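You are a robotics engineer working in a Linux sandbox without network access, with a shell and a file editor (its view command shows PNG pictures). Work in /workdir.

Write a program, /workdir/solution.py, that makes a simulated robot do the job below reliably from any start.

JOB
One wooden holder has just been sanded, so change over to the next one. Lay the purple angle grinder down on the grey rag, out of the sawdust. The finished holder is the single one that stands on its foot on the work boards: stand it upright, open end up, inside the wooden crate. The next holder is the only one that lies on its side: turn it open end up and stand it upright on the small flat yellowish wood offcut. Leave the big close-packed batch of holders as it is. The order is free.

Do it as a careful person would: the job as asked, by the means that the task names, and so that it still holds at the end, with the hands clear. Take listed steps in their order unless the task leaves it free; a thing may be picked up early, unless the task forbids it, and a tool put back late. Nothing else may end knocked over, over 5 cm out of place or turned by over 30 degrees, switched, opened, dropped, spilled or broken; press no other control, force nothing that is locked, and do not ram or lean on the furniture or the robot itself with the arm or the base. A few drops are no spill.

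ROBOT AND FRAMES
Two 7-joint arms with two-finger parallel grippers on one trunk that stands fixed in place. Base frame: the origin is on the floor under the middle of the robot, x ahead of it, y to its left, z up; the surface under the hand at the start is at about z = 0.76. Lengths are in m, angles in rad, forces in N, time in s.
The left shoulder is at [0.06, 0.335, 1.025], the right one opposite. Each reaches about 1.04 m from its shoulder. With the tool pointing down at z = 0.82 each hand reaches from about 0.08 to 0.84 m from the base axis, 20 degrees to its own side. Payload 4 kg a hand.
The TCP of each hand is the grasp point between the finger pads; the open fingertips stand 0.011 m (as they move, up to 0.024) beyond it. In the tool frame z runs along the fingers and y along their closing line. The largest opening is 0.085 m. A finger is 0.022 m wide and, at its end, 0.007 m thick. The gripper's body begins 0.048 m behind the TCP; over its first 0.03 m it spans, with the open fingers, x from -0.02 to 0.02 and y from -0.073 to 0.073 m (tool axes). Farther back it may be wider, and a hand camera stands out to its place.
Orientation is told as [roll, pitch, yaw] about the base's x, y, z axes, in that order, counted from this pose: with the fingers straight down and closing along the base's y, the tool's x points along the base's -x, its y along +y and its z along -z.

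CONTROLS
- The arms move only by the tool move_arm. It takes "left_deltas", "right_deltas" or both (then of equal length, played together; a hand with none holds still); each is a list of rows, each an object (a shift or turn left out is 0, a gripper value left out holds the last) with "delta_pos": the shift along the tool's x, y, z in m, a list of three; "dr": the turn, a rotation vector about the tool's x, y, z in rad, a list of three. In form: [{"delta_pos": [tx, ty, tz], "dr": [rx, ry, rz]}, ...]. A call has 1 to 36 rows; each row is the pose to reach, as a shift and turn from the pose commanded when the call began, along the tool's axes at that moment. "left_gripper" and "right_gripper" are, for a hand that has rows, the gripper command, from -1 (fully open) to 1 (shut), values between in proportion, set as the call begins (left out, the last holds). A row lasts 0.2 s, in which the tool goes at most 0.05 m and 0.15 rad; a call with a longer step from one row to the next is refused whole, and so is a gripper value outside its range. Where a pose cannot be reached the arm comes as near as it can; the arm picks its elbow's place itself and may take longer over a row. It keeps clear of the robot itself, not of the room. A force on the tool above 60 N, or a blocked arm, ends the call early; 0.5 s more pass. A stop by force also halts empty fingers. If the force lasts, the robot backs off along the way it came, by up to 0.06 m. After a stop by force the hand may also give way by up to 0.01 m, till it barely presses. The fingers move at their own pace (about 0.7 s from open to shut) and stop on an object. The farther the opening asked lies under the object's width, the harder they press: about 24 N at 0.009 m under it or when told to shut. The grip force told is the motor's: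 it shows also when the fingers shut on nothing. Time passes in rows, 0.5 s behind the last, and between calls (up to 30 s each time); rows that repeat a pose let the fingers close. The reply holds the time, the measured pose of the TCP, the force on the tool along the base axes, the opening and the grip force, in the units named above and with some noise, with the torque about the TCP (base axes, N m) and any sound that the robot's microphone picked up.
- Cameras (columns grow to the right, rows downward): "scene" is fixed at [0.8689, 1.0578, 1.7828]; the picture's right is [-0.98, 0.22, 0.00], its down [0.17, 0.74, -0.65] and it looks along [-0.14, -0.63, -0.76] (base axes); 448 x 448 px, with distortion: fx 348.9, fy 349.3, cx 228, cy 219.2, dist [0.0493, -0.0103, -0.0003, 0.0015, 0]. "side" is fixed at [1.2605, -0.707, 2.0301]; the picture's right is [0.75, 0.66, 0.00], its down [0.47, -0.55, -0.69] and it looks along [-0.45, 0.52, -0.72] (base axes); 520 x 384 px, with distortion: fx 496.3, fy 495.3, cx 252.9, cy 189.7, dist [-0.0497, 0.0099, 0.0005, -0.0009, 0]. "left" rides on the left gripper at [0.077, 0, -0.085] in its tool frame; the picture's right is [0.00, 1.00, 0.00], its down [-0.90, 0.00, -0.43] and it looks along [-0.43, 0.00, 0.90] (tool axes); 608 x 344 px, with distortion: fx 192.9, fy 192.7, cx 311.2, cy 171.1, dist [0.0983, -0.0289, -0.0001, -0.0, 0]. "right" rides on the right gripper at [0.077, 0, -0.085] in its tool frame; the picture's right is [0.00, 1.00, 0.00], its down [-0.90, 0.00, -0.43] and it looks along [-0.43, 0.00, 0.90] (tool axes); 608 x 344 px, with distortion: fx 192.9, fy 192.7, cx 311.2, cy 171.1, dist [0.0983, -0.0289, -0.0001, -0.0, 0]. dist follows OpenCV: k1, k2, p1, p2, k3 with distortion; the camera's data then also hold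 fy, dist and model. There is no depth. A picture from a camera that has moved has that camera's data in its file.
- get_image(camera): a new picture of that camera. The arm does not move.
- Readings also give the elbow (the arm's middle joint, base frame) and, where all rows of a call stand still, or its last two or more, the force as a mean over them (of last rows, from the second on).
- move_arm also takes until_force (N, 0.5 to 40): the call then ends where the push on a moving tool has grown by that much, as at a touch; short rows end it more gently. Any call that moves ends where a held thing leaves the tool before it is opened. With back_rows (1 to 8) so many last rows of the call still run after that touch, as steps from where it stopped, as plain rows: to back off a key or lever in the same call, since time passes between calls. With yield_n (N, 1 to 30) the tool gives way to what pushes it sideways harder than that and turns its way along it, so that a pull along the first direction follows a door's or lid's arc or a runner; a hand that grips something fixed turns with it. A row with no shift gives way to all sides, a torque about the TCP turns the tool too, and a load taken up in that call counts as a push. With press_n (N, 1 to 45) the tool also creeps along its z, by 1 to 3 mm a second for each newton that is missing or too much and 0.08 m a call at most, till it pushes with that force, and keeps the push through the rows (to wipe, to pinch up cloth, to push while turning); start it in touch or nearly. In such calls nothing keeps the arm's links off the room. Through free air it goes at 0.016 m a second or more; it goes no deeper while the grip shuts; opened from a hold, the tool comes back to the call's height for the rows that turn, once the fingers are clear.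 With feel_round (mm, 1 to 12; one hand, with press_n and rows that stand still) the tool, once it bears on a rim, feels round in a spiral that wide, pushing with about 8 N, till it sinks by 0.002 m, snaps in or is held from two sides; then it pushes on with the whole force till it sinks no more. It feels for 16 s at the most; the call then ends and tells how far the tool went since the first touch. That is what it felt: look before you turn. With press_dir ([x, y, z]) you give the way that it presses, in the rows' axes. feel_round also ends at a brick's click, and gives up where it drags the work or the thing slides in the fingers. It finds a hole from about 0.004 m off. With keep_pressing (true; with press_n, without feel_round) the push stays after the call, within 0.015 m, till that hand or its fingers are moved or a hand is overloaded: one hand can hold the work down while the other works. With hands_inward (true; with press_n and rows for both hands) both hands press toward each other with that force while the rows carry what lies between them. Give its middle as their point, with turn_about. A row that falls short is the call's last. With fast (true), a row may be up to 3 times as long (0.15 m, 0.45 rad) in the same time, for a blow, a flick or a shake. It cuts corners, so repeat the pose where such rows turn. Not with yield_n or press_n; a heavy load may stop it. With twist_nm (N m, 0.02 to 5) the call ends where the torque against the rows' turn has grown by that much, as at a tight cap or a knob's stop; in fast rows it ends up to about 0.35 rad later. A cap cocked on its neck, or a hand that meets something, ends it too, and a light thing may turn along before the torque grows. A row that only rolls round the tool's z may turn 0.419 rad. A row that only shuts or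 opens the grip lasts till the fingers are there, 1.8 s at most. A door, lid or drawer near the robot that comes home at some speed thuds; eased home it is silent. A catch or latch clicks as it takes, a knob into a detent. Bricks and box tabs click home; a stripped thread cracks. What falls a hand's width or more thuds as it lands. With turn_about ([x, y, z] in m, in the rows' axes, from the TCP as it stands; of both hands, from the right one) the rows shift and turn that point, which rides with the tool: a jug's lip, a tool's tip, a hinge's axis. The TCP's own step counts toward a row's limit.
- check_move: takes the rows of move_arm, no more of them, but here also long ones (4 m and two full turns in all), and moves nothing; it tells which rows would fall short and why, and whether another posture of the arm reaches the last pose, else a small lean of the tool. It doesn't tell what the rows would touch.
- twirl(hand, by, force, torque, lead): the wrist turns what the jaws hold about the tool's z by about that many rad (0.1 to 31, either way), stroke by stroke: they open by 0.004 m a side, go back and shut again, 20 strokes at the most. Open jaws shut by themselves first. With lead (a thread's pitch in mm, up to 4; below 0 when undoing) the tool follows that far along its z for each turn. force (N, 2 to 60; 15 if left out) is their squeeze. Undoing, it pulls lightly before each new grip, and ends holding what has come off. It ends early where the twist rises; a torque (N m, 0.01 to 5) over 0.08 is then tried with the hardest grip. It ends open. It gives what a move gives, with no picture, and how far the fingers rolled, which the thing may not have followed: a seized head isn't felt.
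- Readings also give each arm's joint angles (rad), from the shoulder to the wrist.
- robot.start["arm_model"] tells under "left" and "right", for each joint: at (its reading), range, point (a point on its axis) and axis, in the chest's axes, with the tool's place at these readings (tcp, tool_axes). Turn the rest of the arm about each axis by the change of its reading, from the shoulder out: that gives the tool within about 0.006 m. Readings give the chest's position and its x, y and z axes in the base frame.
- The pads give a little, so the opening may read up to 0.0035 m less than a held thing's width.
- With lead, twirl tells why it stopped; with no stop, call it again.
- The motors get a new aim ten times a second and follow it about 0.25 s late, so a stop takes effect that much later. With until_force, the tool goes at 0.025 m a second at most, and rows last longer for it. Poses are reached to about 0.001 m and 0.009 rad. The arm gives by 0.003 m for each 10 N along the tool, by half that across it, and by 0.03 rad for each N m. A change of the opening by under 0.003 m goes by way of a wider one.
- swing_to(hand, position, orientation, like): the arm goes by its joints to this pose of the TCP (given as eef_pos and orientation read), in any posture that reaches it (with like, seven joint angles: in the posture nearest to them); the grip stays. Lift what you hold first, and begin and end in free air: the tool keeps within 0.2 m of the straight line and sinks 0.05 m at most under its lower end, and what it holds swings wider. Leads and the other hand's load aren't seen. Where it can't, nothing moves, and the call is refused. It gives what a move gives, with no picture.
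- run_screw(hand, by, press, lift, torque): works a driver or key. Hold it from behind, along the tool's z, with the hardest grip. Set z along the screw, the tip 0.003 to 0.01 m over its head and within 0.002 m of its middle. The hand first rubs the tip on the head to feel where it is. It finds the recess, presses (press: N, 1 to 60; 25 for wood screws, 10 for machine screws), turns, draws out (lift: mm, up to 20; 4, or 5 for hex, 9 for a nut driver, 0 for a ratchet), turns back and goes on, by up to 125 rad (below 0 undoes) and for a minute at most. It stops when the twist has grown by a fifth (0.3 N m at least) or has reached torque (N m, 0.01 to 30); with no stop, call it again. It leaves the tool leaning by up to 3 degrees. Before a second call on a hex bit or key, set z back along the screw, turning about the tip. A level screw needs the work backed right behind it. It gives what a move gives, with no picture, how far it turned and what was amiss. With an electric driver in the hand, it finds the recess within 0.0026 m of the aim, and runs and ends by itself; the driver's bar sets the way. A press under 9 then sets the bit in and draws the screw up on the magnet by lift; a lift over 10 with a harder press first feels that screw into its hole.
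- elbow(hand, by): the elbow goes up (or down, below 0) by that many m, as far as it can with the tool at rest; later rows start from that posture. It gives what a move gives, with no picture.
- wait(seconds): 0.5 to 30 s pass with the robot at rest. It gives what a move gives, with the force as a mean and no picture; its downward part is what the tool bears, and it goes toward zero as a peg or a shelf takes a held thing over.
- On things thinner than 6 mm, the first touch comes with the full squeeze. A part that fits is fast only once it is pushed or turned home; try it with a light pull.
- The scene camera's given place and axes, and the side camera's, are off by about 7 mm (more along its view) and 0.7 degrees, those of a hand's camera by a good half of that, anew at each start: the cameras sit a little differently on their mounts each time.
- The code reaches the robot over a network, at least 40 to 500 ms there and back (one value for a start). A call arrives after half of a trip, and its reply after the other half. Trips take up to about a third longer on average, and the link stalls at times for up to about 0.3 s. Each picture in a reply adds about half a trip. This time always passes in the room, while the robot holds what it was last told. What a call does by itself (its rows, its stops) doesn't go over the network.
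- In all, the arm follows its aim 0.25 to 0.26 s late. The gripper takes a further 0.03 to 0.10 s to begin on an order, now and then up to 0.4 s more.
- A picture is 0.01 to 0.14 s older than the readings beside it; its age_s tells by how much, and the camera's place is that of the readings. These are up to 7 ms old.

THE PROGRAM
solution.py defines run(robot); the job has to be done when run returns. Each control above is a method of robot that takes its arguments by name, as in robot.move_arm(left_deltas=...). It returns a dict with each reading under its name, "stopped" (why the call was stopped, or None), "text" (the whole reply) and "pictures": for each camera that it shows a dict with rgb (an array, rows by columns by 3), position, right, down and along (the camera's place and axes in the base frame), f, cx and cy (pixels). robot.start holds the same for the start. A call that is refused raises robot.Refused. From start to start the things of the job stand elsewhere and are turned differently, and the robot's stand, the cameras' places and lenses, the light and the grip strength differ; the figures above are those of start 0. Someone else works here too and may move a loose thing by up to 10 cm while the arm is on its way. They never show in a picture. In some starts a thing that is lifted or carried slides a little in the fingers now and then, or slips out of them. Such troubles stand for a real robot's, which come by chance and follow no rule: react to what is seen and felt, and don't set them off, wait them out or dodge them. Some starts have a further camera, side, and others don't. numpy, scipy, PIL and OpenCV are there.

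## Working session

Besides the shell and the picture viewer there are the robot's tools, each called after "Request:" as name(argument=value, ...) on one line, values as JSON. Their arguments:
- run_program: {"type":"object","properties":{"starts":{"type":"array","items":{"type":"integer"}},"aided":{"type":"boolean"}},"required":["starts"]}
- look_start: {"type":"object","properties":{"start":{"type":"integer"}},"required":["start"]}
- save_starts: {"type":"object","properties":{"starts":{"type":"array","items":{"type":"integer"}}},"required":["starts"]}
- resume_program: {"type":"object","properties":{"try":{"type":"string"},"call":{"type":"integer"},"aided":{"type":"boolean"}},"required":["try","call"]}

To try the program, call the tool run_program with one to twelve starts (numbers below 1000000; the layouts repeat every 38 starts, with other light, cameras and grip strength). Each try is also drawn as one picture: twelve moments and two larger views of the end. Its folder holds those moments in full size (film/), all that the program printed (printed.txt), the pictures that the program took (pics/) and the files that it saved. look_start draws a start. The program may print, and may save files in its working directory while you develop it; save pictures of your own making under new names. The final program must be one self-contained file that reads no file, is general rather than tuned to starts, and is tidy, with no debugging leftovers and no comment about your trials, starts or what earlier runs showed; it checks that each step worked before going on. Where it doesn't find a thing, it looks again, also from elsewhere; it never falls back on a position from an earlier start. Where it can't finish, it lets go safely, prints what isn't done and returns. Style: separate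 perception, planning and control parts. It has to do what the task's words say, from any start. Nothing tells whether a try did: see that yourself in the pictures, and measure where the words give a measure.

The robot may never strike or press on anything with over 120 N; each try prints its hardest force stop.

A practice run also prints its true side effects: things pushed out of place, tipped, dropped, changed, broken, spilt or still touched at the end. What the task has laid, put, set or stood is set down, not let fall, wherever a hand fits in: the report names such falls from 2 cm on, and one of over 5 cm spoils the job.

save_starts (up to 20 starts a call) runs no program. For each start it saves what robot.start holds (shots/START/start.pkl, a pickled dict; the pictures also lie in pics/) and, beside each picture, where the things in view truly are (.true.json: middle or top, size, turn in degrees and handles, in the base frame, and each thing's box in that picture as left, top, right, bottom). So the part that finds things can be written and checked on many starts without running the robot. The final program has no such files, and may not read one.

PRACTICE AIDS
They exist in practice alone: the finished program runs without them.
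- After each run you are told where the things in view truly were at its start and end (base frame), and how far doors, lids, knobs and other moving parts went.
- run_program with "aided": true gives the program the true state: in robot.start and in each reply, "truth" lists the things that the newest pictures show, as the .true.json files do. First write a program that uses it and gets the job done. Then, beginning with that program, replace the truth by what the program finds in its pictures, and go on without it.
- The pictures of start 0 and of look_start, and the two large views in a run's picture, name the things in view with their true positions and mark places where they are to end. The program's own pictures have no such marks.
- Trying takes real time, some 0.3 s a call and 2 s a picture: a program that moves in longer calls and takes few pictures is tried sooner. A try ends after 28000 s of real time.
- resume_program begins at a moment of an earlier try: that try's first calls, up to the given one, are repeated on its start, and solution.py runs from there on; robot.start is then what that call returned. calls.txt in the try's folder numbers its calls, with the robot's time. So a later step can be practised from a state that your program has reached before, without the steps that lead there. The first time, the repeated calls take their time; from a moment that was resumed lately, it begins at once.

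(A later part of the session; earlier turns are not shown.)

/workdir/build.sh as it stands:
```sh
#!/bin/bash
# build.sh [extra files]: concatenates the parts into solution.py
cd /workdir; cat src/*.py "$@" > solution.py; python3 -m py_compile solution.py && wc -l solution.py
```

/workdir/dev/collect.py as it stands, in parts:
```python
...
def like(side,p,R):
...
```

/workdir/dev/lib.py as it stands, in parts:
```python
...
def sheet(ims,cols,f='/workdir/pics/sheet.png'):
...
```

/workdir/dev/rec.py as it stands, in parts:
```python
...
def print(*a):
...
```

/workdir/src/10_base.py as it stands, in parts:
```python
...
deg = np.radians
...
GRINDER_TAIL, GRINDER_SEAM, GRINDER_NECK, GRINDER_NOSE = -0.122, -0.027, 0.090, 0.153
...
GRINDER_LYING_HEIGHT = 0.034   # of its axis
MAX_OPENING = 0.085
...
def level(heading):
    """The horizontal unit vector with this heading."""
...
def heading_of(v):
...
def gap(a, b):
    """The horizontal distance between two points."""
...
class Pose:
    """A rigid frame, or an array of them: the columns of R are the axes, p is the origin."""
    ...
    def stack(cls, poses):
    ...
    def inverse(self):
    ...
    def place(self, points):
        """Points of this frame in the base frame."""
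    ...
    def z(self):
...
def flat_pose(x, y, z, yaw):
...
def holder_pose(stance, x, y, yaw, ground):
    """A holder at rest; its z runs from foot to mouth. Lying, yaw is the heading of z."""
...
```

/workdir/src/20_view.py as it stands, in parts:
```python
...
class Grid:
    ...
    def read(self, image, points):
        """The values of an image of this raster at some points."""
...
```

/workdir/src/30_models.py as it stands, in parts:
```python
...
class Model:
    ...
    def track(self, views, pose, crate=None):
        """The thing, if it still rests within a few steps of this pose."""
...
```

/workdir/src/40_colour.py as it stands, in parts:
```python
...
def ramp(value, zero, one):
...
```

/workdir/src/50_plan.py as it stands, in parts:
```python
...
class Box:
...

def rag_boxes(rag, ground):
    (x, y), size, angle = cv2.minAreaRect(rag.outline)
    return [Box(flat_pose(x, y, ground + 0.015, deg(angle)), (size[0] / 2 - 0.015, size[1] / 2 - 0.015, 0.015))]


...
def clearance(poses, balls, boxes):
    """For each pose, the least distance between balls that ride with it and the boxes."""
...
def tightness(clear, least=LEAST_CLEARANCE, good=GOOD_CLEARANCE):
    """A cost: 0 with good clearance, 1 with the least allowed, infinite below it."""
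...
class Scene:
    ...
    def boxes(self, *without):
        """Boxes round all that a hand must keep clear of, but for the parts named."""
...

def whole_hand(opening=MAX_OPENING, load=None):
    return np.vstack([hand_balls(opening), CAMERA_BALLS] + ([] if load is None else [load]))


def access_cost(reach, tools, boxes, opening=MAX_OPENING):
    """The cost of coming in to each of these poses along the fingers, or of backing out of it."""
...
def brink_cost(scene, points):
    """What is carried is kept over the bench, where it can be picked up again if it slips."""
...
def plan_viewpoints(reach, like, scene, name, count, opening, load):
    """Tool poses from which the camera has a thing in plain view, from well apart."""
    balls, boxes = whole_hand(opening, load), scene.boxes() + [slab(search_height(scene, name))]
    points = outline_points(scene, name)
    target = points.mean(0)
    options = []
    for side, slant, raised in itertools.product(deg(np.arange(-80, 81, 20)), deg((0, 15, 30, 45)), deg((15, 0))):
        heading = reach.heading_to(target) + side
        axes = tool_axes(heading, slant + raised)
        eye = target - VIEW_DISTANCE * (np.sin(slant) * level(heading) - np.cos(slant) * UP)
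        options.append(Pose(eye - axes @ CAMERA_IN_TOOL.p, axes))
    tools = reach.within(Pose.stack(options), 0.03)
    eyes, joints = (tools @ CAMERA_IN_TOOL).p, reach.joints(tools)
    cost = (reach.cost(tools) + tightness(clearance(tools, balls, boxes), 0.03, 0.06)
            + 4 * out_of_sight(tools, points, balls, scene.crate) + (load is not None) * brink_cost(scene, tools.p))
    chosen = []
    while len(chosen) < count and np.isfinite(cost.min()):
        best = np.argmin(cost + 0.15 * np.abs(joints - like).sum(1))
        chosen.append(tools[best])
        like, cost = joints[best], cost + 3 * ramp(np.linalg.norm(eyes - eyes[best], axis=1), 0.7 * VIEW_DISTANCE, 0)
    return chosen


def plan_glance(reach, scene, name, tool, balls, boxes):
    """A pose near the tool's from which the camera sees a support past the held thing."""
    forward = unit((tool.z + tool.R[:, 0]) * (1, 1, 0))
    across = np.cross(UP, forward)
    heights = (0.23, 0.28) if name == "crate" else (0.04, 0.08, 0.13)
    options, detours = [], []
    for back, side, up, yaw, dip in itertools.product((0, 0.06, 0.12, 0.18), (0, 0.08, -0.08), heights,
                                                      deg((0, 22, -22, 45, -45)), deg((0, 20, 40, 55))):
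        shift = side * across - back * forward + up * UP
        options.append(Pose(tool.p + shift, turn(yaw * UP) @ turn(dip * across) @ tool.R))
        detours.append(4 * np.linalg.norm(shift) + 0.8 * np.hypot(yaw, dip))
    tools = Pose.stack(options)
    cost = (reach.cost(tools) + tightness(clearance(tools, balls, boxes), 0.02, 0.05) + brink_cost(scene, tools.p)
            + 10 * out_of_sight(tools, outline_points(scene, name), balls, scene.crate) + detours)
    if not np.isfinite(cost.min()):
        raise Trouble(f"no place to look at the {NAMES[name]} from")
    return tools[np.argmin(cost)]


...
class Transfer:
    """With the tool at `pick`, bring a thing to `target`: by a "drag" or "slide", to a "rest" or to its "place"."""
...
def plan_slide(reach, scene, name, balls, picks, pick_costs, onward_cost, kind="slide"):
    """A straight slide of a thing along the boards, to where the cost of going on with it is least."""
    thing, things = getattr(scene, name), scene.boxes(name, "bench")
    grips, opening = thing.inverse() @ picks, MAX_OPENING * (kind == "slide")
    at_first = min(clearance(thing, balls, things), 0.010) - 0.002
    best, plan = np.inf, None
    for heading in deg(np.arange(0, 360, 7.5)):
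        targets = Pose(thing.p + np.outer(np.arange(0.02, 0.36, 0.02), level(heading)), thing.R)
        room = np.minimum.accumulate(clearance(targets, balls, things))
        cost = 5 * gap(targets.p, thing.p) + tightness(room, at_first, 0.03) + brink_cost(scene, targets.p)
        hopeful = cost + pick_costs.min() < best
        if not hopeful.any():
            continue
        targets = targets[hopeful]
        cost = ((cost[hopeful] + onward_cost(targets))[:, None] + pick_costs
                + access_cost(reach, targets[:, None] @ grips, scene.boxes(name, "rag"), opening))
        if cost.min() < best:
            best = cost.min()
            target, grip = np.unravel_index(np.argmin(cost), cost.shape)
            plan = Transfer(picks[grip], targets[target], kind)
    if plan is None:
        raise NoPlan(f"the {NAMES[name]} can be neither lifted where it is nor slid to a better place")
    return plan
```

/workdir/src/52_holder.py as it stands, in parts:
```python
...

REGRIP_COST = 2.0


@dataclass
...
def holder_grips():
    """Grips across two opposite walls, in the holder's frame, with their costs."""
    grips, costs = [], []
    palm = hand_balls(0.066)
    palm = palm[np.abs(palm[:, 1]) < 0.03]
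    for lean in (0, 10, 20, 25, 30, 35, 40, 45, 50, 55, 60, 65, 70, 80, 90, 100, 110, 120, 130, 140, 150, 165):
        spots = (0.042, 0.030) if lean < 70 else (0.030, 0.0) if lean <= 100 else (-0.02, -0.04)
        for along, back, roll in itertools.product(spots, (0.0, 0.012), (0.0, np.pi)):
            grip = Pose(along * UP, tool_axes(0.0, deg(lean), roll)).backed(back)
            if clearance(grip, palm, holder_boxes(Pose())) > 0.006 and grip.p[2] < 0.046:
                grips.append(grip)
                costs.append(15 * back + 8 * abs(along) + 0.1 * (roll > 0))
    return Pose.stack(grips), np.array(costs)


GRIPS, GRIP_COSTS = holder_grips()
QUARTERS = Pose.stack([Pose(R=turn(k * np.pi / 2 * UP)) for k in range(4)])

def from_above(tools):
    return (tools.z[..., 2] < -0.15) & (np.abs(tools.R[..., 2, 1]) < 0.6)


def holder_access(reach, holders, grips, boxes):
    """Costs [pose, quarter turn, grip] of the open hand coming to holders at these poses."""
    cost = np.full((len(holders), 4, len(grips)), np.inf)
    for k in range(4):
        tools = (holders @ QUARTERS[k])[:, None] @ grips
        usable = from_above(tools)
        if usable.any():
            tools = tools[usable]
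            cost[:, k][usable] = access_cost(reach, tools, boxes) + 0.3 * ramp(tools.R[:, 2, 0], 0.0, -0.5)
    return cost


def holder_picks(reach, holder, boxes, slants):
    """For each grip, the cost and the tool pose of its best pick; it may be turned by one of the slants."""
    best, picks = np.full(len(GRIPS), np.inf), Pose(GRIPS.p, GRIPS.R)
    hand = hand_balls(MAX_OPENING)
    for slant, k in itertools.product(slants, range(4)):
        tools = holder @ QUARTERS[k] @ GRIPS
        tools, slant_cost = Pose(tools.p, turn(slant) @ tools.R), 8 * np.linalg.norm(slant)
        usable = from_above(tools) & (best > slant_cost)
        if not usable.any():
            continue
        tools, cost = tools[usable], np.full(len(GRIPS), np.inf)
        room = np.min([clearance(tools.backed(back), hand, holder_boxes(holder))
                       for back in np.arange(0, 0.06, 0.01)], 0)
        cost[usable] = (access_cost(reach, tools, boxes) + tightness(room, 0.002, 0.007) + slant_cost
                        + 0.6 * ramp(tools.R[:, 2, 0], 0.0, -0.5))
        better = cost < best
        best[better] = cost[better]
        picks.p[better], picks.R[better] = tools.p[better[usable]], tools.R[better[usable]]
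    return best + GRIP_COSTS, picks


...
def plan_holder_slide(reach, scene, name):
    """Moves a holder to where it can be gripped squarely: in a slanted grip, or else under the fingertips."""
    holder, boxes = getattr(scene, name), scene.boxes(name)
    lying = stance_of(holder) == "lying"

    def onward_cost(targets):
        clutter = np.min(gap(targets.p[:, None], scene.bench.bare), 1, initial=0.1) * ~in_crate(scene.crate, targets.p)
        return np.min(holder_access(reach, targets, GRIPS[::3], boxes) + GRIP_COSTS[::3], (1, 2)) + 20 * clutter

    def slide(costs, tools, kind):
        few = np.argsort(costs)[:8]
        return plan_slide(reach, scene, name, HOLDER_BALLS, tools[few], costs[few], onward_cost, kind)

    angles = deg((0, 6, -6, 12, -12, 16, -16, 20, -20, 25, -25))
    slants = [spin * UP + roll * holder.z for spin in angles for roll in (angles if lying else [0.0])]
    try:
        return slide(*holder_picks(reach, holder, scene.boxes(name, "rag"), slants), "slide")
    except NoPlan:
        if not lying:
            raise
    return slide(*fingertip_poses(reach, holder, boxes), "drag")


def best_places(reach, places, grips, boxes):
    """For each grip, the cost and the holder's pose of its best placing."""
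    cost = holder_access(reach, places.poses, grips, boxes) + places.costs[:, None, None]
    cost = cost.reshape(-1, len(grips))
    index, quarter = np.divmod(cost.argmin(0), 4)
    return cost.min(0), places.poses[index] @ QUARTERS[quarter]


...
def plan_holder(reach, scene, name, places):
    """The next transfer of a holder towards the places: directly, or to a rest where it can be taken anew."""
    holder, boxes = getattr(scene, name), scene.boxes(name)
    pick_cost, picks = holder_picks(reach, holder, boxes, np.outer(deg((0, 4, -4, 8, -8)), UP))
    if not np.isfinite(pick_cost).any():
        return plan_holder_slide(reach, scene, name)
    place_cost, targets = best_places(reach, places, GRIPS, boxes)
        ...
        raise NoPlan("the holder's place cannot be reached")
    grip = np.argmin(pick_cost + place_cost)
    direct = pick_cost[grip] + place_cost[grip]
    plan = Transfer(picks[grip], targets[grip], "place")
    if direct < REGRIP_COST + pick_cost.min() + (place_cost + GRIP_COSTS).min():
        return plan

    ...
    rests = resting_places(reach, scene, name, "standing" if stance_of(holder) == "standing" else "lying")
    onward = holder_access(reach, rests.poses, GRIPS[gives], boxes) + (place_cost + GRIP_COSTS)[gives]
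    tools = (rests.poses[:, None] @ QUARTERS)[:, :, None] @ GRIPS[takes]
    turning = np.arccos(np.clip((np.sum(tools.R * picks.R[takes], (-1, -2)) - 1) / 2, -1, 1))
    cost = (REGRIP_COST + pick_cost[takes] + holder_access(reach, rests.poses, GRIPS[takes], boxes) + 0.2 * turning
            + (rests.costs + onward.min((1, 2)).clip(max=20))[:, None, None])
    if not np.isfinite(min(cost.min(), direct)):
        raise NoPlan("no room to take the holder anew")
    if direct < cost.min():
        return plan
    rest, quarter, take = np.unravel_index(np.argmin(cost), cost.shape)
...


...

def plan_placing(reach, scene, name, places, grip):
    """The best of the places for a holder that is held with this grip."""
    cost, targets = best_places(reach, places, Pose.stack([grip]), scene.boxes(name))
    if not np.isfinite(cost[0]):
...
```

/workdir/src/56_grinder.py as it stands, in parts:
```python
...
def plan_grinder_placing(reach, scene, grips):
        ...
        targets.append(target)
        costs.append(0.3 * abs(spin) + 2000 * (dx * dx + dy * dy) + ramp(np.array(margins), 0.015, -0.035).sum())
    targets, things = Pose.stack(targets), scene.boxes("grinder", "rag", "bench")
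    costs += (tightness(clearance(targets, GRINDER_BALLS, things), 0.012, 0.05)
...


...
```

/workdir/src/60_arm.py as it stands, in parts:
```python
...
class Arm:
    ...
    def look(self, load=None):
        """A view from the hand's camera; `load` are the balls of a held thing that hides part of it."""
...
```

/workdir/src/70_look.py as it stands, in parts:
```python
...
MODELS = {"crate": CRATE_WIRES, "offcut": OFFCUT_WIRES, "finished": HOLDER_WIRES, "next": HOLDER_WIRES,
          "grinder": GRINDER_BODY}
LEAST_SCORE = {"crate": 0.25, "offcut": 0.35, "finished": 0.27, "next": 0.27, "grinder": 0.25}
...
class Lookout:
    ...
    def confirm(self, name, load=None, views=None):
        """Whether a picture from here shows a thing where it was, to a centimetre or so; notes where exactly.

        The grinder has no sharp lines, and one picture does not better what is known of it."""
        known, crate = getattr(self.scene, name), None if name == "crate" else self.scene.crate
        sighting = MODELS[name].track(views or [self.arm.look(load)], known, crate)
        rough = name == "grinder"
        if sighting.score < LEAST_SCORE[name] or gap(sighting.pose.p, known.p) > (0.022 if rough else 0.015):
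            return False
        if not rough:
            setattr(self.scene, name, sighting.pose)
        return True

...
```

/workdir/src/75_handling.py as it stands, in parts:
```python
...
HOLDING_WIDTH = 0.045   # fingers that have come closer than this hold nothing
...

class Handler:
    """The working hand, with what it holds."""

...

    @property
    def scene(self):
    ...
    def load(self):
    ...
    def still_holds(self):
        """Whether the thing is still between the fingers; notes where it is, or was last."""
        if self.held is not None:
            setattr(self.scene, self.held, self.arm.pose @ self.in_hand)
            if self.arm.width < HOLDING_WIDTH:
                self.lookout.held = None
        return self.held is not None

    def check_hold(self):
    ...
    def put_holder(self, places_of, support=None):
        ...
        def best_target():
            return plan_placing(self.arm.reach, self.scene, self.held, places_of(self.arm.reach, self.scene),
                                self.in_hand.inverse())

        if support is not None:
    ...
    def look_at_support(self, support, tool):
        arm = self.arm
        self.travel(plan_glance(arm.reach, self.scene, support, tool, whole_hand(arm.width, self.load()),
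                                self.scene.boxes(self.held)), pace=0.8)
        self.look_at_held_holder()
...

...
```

```bash
cd /workdir && python3 - <<'E'
import re
def sub(f,a,b,n=1):
    s=open(f).read(); assert s.count(a)==n,(f,a,s.count(a)); open(f,'w').write(s.replace(a,b))

# --- rag: tall box for slides
sub('src/50_plan.py','''def rag_boxes(rag, ground):
    (x, y), size, angle = cv2.minAreaRect(rag.outline)
    return [Box(flat_pose(x, y, ground + 0.015, deg(angle)), (size[0] / 2 - 0.015, size[1] / 2 - 0.015, 0.015))]
''','''def rag_boxes(rag, ground, height=0.03):
    (x, y), size, angle = cv2.minAreaRect(rag.outline)
    return [Box(flat_pose(x, y, ground, deg(angle)), (size[0] / 2 - 0.015, size[1] / 2 - 0.015, height))]
''')
sub('src/50_plan.py','''    thing, things = getattr(scene, name), scene.boxes(name, "bench")
    grips, opening = thing.inverse() @ picks, MAX_OPENING * (kind == "slide")
    at_first = min(clearance(thing, balls, things), 0.010) - 0.002
    best, plan = np.inf, None
    for heading in deg(np.arange(0, 360, 7.5)):
        targets = Pose(thing.p + np.outer(np.arange(0.02, 0.36, 0.02), level(heading)), thing.R)
        room = np.minimum.accumulate(clearance(targets, balls, things))
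        cost = 5 * gap(targets.p, thing.p) + tightness(room, at_first, 0.03) + brink_cost(scene, targets.p)
''','''    thing = getattr(scene, name)
    grips, opening = thing.inverse() @ picks, MAX_OPENING * (kind == "slide")
    things = scene.boxes(name, "bench", "rag") + rag_boxes(scene.rag, scene.ground, 0.3)
    at_first = [min(clearance(thing, balls, [box]), 0.010) - 0.002 for box in things]
    best, plan = np.inf, None
    for heading in deg(np.arange(0, 360, 7.5)):
        targets = Pose(thing.p + np.outer(np.arange(0.02, 0.36, 0.02), level(heading)), thing.R)
        squeeze = [tightness(np.minimum.accumulate(clearance(targets, balls, [box])), least, 0.03)
                   for box, least in zip(things, at_first)]
        cost = 5 * gap(targets.p, thing.p) + np.max(squeeze, 0) + brink_cost(scene, targets.p)
''')
sub('src/50_plan.py','''    """A straight slide of a thing along the boards, to where the cost of going on with it is least."""
''','''    """A straight slide of a thing along the boards, to where the cost of going on with it is least.

    It comes no nearer to anything that it is close to already, and never passes over the rag."""
''')
sub('src/52_holder.py','''holder_picks(reach, holder, scene.boxes(name, "rag"), slants)''','''holder_picks(reach, holder, boxes, slants)''')
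sub('src/52_holder.py','''        for along, back, roll in itertools.product(spots, (0.0, 0.012), (0.0, np.pi)):
''','''        backs = (0.0, 0.012, SHALLOW) if 70 <= lean <= 110 else (0.0, 0.012)
        for along, back, roll in itertools.product(spots, backs, (0.0, np.pi)):
''')
sub('src/52_holder.py','''costs.append(15 * back + 8 * abs(along) + 0.1 * (roll > 0))''','''costs.append(15 * back + 8 * abs(along) + 0.1 * (roll > 0) + 1.2 * (back == SHALLOW))''')
sub('src/52_holder.py','''REGRIP_COST = 2.0
''','''REGRIP_COST = 2.0
SHALLOW = 0.022     # a grip this far back from a lying holder's axis keeps the fingers clear of cloth under it
''')

# --- from_above, joint travel
sub('src/52_holder.py','''def from_above(tools):
    return (tools.z[..., 2] < -0.15) & (np.abs(tools.R[..., 2, 1]) < 0.6)


def holder_access(reach, holders, grips, boxes):
    """Costs [pose, quarter turn, grip] of the open hand coming to holders at these poses."""
    cost = np.full((len(holders), 4, len(grips)), np.inf)
    for k in range(4):
        tools = (holders @ QUARTERS[k])[:, None] @ grips
        usable = from_above(tools)
        if usable.any():
            tools = tools[usable]
            cost[:, k][usable] = access_cost(reach, tools, boxes) + 0.3 * ramp(tools.R[:, 2, 0], 0.0, -0.5)
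    return cost
''','''def from_above(tools):
    return (tools.z[..., 2] < 0.02) & (np.abs(tools.R[..., 2, 1]) < 0.6)


def attitude_cost(tools):
    """The hand is best pointed downwards, with its camera on top."""
    return 3 * ramp(tools.z[..., 2], -0.15, 0.02) + 0.5 * ramp(tools.R[..., 2, 0], 0.0, -0.5)


def holder_access(reach, holders, grips, boxes, like=None):
    """Costs [pose, quarter turn, grip] of the open hand coming to holders at these poses.

    `like` are, for each grip, the joint angles that the arm comes from."""
    cost = np.full((len(holders), 4, len(grips)), np.inf)
    for k in range(4):
        tools = (holders @ QUARTERS[k])[:, None] @ grips
        usable = from_above(tools)
        if usable.any():
            tools = tools[usable]
            cost[:, k][usable] = access_cost(reach, tools, boxes) + attitude_cost(tools)
            if like is not None:
                cost[:, k][usable] += travel_cost(reach.joints(tools), like[np.nonzero(usable)[1]])
    return cost
''')
sub('src/52_holder.py','''tightness(room, 0.002, 0.007) + slant_cost
                        + 0.6 * ramp(tools.R[:, 2, 0], 0.0, -0.5))''','''tightness(room, 0.002, 0.007) + slant_cost
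                        + attitude_cost(tools))''')
sub('src/52_holder.py','''def best_places(reach, places, grips, boxes):
    """For each grip, the cost and the holder's pose of its best placing."""
    cost = holder_access(reach, places.poses, grips, boxes) + places.costs[:, None, None]''','''def best_places(reach, places, grips, boxes, like=None):
    """For each grip, the cost and the holder's pose of its best placing."""
    cost = holder_access(reach, places.poses, grips, boxes, like) + places.costs[:, None, None]''')
sub('src/52_holder.py','''    grip = np.argmin(pick_cost + place_cost)
    direct = pick_cost[grip] + place_cost[grip]
    plan = Transfer(picks[grip], targets[grip], "place")
''','''    carry_cost = travel_cost(reach.joints(picks), reach.joints(targets @ GRIPS))
    grip = np.argmin(pick_cost + place_cost + carry_cost)
    direct = pick_cost[grip] + place_cost[grip]
    plan = Transfer(picks[grip], targets[grip], "place")
''')
sub('src/52_holder.py','''def plan_placing(reach, scene, name, places, grip):
    """The best of the places for a holder that is held with this grip."""
    cost, targets = best_places(reach, places, Pose.stack([grip]), scene.boxes(name))''','''def plan_placing(reach, like, scene, name, places, grip):
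    """The best of the places for a holder that is held with this grip."""
    cost, targets = best_places(reach, places, Pose.stack([grip]), scene.boxes(name), like[None])''')
sub('src/50_plan.py','''def whole_hand(''','''def travel_cost(joints, other_joints):
    return 0.12 * np.abs(joints - other_joints).sum(-1)


def whole_hand(''')
sub('src/50_plan.py','''best = np.argmin(cost + 0.15 * np.abs(joints - like).sum(1))''','''best = np.argmin(cost + travel_cost(joints, like))''')
sub('src/50_plan.py','''def plan_glance(reach, scene, name, tool, balls, boxes):
    """A pose near the tool's from which the camera sees a support past the held thing."""''','''def plan_glance(reach, like, scene, name, tool, balls, boxes):
    """A pose on the way to the tool's from which the camera sees a support past the held thing."""''')
sub('src/50_plan.py','''        detours.append(4 * np.linalg.norm(shift) + 0.8 * np.hypot(yaw, dip))
    tools = Pose.stack(options)
''','''        detours.append(4 * np.linalg.norm(shift))
    tools = Pose.stack(options)
    joints = reach.joints(tools)
    detours += travel_cost(joints, like) + 3 * travel_cost(joints, reach.joints(tool))
''')
sub('src/75_handling.py','''            return plan_placing(self.arm.reach, self.scene, self.held, places_of(self.arm.reach, self.scene),
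                                self.in_hand.inverse())
''','''            places = places_of(self.arm.reach, self.scene)
            return plan_placing(self.arm.reach, self.arm.joints, self.scene, self.held, places, self.in_hand.inverse())
''')
sub('src/75_handling.py','''plan_glance(arm.reach, self.scene, support, tool, whole_hand(arm.width, self.load()),
                                self.scene.boxes(self.held)), pace=0.8)''','''plan_glance(arm.reach, arm.joints, self.scene, support, tool,
                                whole_hand(arm.width, self.load()), self.scene.boxes(self.held)), pace=0.8)''')

# --- ghost
sub('src/75_handling.py','''        """Whether the thing is still between the fingers; notes where it is, or was last."""
        if self.held is not None:
            setattr(self.scene, self.held, self.arm.pose @ self.in_hand)
            if self.arm.width < HOLDING_WIDTH:
                self.lookout.held = None
        return self.held is not None
''','''        """Whether the thing is still between the fingers; notes where it is, or where it may have fallen."""
        name = self.held
        if name is not None:
            pose = self.arm.pose @ self.in_hand
            if self.arm.width < HOLDING_WIDTH:
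                pose, self.lookout.held = fallen(name, pose, self.scene.ground), None
            setattr(self.scene, name, pose)
        return self.held is not None
''')
sub('src/75_handling.py','''class Handler:''','''def fallen(name, pose, ground):
    """A thing as it would lie on the boards under this pose."""
    if name == "grinder":
        return Pose((*pose.p[:2], ground + GRINDER_LYING_HEIGHT), pose.R)
    return holder_pose("lying", *pose.p[:2], heading_of(pose.z), ground)


class Handler:''')

# --- confirm
sub('src/70_look.py','''        """Whether a picture from here shows a thing where it was, to a centimetre or so; notes where exactly.

        The grinder has no sharp lines, and one picture does not better what is known of it."""
        known, crate = getattr(self.scene, name), None if name == "crate" else self.scene.crate
        sighting = MODELS[name].track(views or [self.arm.look(load)], known, crate)
        rough = name == "grinder"
        if sighting.score < LEAST_SCORE[name] or gap(sighting.pose.p, known.p) > (0.022 if rough else 0.015):
            return False
        if not rough:
''','''        """Whether a picture from here shows a thing where it was, to a centimetre or so; notes where exactly.

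        Of the grinder and the crate, one picture does not better what is known."""
        known, crate = getattr(self.scene, name), None if name == "crate" else self.scene.crate
        sighting = MODELS[name].track(views or [self.arm.look(load)], known, crate)
        leeway = 0.022 if name == "grinder" else 0.015
        if sighting.score < LEAST_SCORE[name] or gap(sighting.pose.p, known.p) > leeway:
            return False
        if name not in ("grinder", "crate"):
''')
E
./build.sh dev/rec.py && (time python3 dev/t_plan.py 0 2 4 5 11 14 > /tmp/p1.txt 2>&1 & time python3 dev/t_plan.py 16 17 18 21 23 24 25 > /tmp/p2.txt 2>&1; wait; cat /tmp/p1.txt /tmp/p2.txt)
```

```text
2485 solution.py
0 | pull 0.00 1s | f rest (1.01,0.23,0.88 h-29 l60^) s0 | f place (0.89,0.26,0.88 h-45 l40^) s0 | n rest (0.64,0.80,0.81 h106 l23^) s4 | n place (0.51,0.77,0.81 h-75 l7v) s0 | g (0.73,-0.04,0.82 h-4 l15^)>[ 0.566 -0.012] -4 | g (0.60,-0.01,0.82 h-4 l20^)>[0.606 0.184] -44 18s
2 | pull 0.10 9s | f place (0.76,0.23,0.88 h-32 l35^) s0 | n rest (0.64,0.80,0.82 h110 l33^) s0 | n place (0.57,0.68,0.81 h-90 l7v) s0 | g (0.73,-0.04,0.82 h-4 l15^)>[ 0.566 -0.012] -4 | g (0.60,-0.01,0.82 h-4 l20^)>[0.606 0.184] -64 24s
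4 | pull 0.18 7s | f place (0.86,0.19,0.88 h38 l35^) s0 | n slide (0.69,0.84,0.82 h91 l44^) s14 | n rest (0.63,0.80,0.82 h110 l33^) s0 | n place (0.43,0.85,0.81 h-75 l7v) s0 | g (0.78,0.02,0.82 h-4 l20^)>[0.574 0.013] -4 | g (0.60,0.01,0.82 h-4 l20^)>[0.656 0.234] -64 28s
5 | pull 0.00 4s | f place (0.90,0.29,0.88 h40 l45^) s0 | n slide (0.64,0.82,0.83 h85 l14^) s6 | n rest (0.54,0.83,0.81 h110 l3^) s0 | n place (0.44,0.87,0.83 h-30 l17^) s0 | g (0.73,-0.03,0.82 h-4 l15^)>[ 0.566 -0.011] -4 | g (0.60,-0.01,0.82 h-4 l20^)>[0.606 0.174] -54 31s
11 | pull 0.00 1s | f place (0.85,0.10,0.88 h6 l35^) s0 | n rest (0.64,0.80,0.82 h110 l33^) s0 | n place (0.56,0.77,0.82 h-60 l7^) s0 | g (0.73,-0.04,0.82 h-4 l15^)>[ 0.566 -0.012] -4 | g (0.60,-0.01,0.82 h-4 l20^)>[0.606 0.184] -64 16s
14 | pull 0.08 3s | f place (0.81,0.22,0.88 h-34 l40^) s0 | n rest (0.64,0.80,0.82 h110 l33^) s0 | n place (0.51,0.80,0.81 h-75 l7v) s0 | g (0.73,-0.04,0.82 h-4 l15^)>[ 0.566 -0.012] -4 | g (0.60,-0.01,0.82 h-4 l20^)>[0.606 0.184] -64 18s
16 | pull 0.12 5s | f rest (1.00,0.18,0.85 h18 l70^) s0 | f place (0.89,0.26,0.88 h0 l30^) s0 | n rest (0.64,0.80,0.82 h110 l33^) s0 | n place (0.57,0.74,0.81 h-75 l7v) s0 | g (0.73,-0.04,0.82 h-4 l15^)>[ 0.566 -0.012] -4 | g (0.60,-0.01,0.82 h-4 l15^)>[0.606 0.184] -64 25s
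17 | pull 0.08 12s | f rest (1.00,0.12,0.88 h-17 l55^) s0 | f place (0.92,0.20,0.88 h-30 l40^) s0 | n rest (0.64,0.80,0.82 h110 l33^) s0 | n place (0.60,0.71,0.81 h-75 l7v) s0 | g (0.73,-0.03,0.82 h-4 l15^)>[ 0.566 -0.011] -4 | g (0.60,-0.01,0.82 h-4 l15^)>[0.606 0.184] -64 31s
18 | pull 0.12 8s | f rest (0.98,0.13,0.88 h0 l55^) s0 | f place (0.57,0.61,0.88 h0 l30^) s0 | n rest (0.64,0.80,0.82 h110 l33^) s0 | n place (0.56,0.77,0.82 h-60 l7^) s0 | g (0.73,-0.04,0.82 h-4 l15^)>[ 0.566 -0.012] -4 | g (0.60,-0.01,0.82 h-4 l20^)>[0.606 0.184] -64 30s
21 | pull 0.00 1s | f rest (1.04,0.17,0.85 h-23 l70^) s0 | f place (0.92,0.20,0.88 h-15 l40^) s0 | n rest (0.64,0.80,0.82 h110 l33^) s0 | n place (0.59,0.77,0.82 h-60 l7^) s0 | g (0.73,-0.04,0.82 h-4 l15^)>[ 0.566 -0.012] -4 | g (0.60,-0.01,0.82 h-4 l20^)>[0.606 0.184] -64 16s
23 | pull 0.00 1s | f rest (1.02,0.15,0.87 h-37 l80^) s4 | f place (0.89,0.21,0.88 h-30 l45^) s0 | n rest (0.64,0.77,0.81 h110 l13^) s0 | n place (0.57,0.75,0.81 h-75 l7v) s0 | g (0.73,-0.09,0.82 h-4 l20^)>[ 0.484 -0.088] -4 | g (0.51,-0.09,0.82 h-4 l15^)>[0.606 0.134] -64 17s
24 | pull 0.06 3s | f place (0.95,0.22,0.88 h-44 l50^) s4 | n rest (0.64,0.77,0.81 h110 l13^) s0 | n place (0.51,0.79,0.81 h-90 l7v) s0 | g (0.73,-0.08,0.82 h-4 l20^)>[ 0.484 -0.087] -4 | g (0.51,-0.09,0.82 h-4 l15^)>[0.606 0.134] -64 18s
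25 | pull 0.00 1s | f rest (1.05,0.20,0.88 h-18 l65^) s4 | f place (0.89,0.20,0.88 h-15 l35^) s0 | n rest (0.64,0.80,0.81 h110 l23^) s0 | n place (0.51,0.77,0.81 h-75 l7v) s0 | g (0.73,-0.04,0.82 h-4 l15^)>[ 0.566 -0.012] -4 | g (0.60,-0.01,0.82 h-4 l15^)>[0.606 0.184] -64 24s
real	2m16.292s
user	2m0.681s
sys	0m9.468s

real	2m42.891s
user	4m21.027s
sys	0m21.414s
```

```bash
cd /workdir && python3 - <<'E'
def sub(f,a,b,n=1):
    s=open(f).read(); assert s.count(a)==n,(f,a,s.count(a)); open(f,'w').write(s.replace(a,b))
sub('src/52_holder.py','''    carry_cost = travel_cost(reach.joints(picks), reach.joints(targets @ GRIPS))
    grip = np.argmin(pick_cost + place_cost + carry_cost)
''','''    picking, placing = reach.joints(picks), reach.joints(targets @ GRIPS)
    grip = np.argmin(pick_cost + place_cost + travel_cost(picking, placing))
''')
sub('src/52_holder.py','''    onward = holder_access(reach, rests.poses, GRIPS[gives], boxes) + (place_cost + GRIP_COSTS)[gives]
    tools = (rests.poses[:, None] @ QUARTERS)[:, :, None] @ GRIPS[takes]
    turning = np.arccos(np.clip((np.sum(tools.R * picks.R[takes], (-1, -2)) - 1) / 2, -1, 1))
    cost = (REGRIP_COST + pick_cost[takes] + holder_access(reach, rests.poses, GRIPS[takes], boxes) + 0.2 * turning
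            + (rests.costs + onward.min((1, 2)).clip(max=20))[:, None, None])
''','''    onward = holder_access(reach, rests.poses, GRIPS[gives], boxes, placing[gives]) + (place_cost + GRIP_COSTS)[gives]
    cost = (REGRIP_COST + pick_cost[takes] + holder_access(reach, rests.poses, GRIPS[takes], boxes, picking[takes])
            + (rests.costs + onward.min((1, 2)).clip(max=20))[:, None, None])
''')
sub('src/52_holder.py','''    if direct < cost.min():
''','''    if direct + travel_cost(picking, placing)[grip] < cost.min():
''')
E
ls runs/012_start22 runs/012_start22/film runs/012_start22/pics | head -60
```

```text
runs/012_start22:
calls.txt
film
film.png
log.pkl
log.pkl.cal
pics
printed.txt
solution.py
trace.txt

runs/012_start22/film:
00_0s.png
01_30s.png
02_87s.png
03_111s.png
04_146s.png
05_184s.png
06_245s.png
07_311s.png
08_392s.png
09_492s.png
10_669s.png
11_818s.png

runs/012_start22/pics:
000_left.json
000_left.png
000_right.json
000_right.png
000_scene.json
000_scene.png
000_side.json
000_side.png
009_left.json
009_left.png
015_left.json
015_left.png
019_left.json
019_left.png
022_left.json
022_left.png
029_left.json
029_left.png
035_left.json
035_left.png
038_left.json
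038_left.png
044_left.json
044_left.png
054_left.json
054_left.png
059_left.json
059_left.png
061_left.json
061_left.png
073_left.json
073_left.png
077_left.json
077_left.png
```

```bash
cd /workdir && python3 - <<'E'
import cv2,numpy as np,glob
ims=[]
for r in ('012_start22','012_start2','011_start0'):
    f=sorted(glob.glob(f'runs/{r}/film/*.png'))[-1]; im=cv2.imread(f); print(im.shape); ims.append(im)
h=min(i.shape[0] for i in ims)
cv2.imwrite('pics/sheet.png',np.hstack([cv2.resize(i,None,fx=420/i.shape[0],fy=420/i.shape[0]) for i in ims]))
E
```

```text
(400, 640, 3)
(400, 640, 3)
(400, 640, 3)
```

View /workdir/pics/sheet.png

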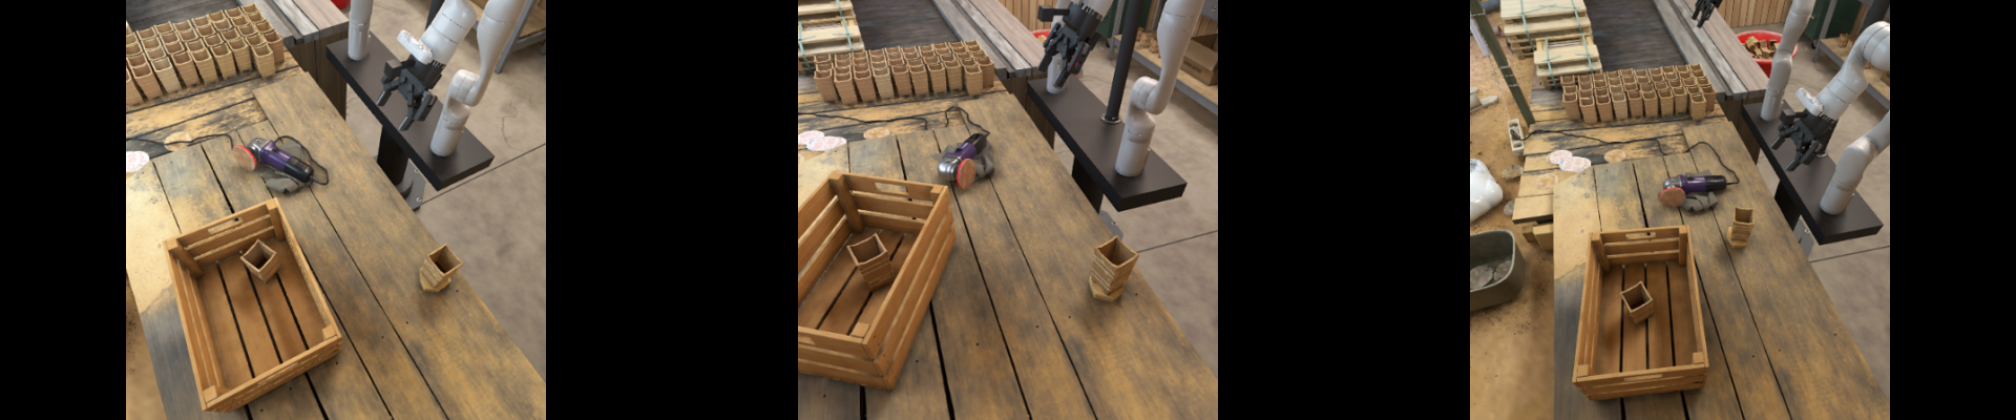

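```bash
cd /workdir && python3 - <<'E'
def sub(f,a,b,n=1):
    s=open(f).read(); assert s.count(a)==n,(f,a,s.count(a)); open(f,'w').write(s.replace(a,b))
sub('src/56_grinder.py','''        costs.append(0.3 * abs(spin) + 2000 * (dx * dx + dy * dy) + ramp(np.array(margins), 0.015, -0.035).sum())
''','''        cord_drawn = gap(*(pose.place((GRINDER_TAIL, 0, 0)) for pose in (target, scene.grinder)))
        costs.append(0.3 * abs(spin) + 3 * cord_drawn + 2000 * (dx * dx + dy * dy)
                     + ramp(np.array(margins), 0.015, -0.035).sum())
''')
E
./build.sh dev/rec.py; python3 dev/t_plan.py 0 4 23 | cut -c1-500
```

```text
2485 solution.py
0 | pull 0.00 1s | f rest (1.01,0.23,0.88 h-29 l60^) s0 | f place (0.89,0.20,0.88 h-45 l40^) s0 | n rest (0.64,0.80,0.81 h106 l23^) s4 | n place (0.57,0.71,0.81 h-120 l7v) s0 | g (0.73,-0.04,0.82 h-4 l15^)>[ 0.566 -0.012] -4 | g (0.60,-0.01,0.82 h-4 l20^)>[0.606 0.174] 46 21s
4 | pull 0.18 7s | f place (0.86,0.19,0.88 h38 l35^) s0 | n slide (0.69,0.84,0.82 h91 l44^) s14 | n rest (0.63,0.80,0.82 h110 l33^) s0 | n place (0.65,0.60,0.83 h-75 l17^) s0 | g (0.78,0.02,0.82 h-4 l20^)>[0.574 0.013] -4 | g (0.60,0.01,0.82 h-4 l20^)>[0.656 0.234] -64 29s
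23 | pull 0.00 1s | f rest (1.02,0.15,0.87 h-37 l80^) s4 | f place (0.89,0.21,0.88 h30 l45^) s0 | n rest (0.64,0.77,0.81 h110 l13^) s0 | n place (0.55,0.78,0.82 h-45 l7^) s0 | g (0.73,-0.09,0.82 h-4 l20^)>[ 0.484 -0.088] -4 | g (0.51,-0.09,0.82 h-4 l15^)>[0.606 0.134] -64 18s
```

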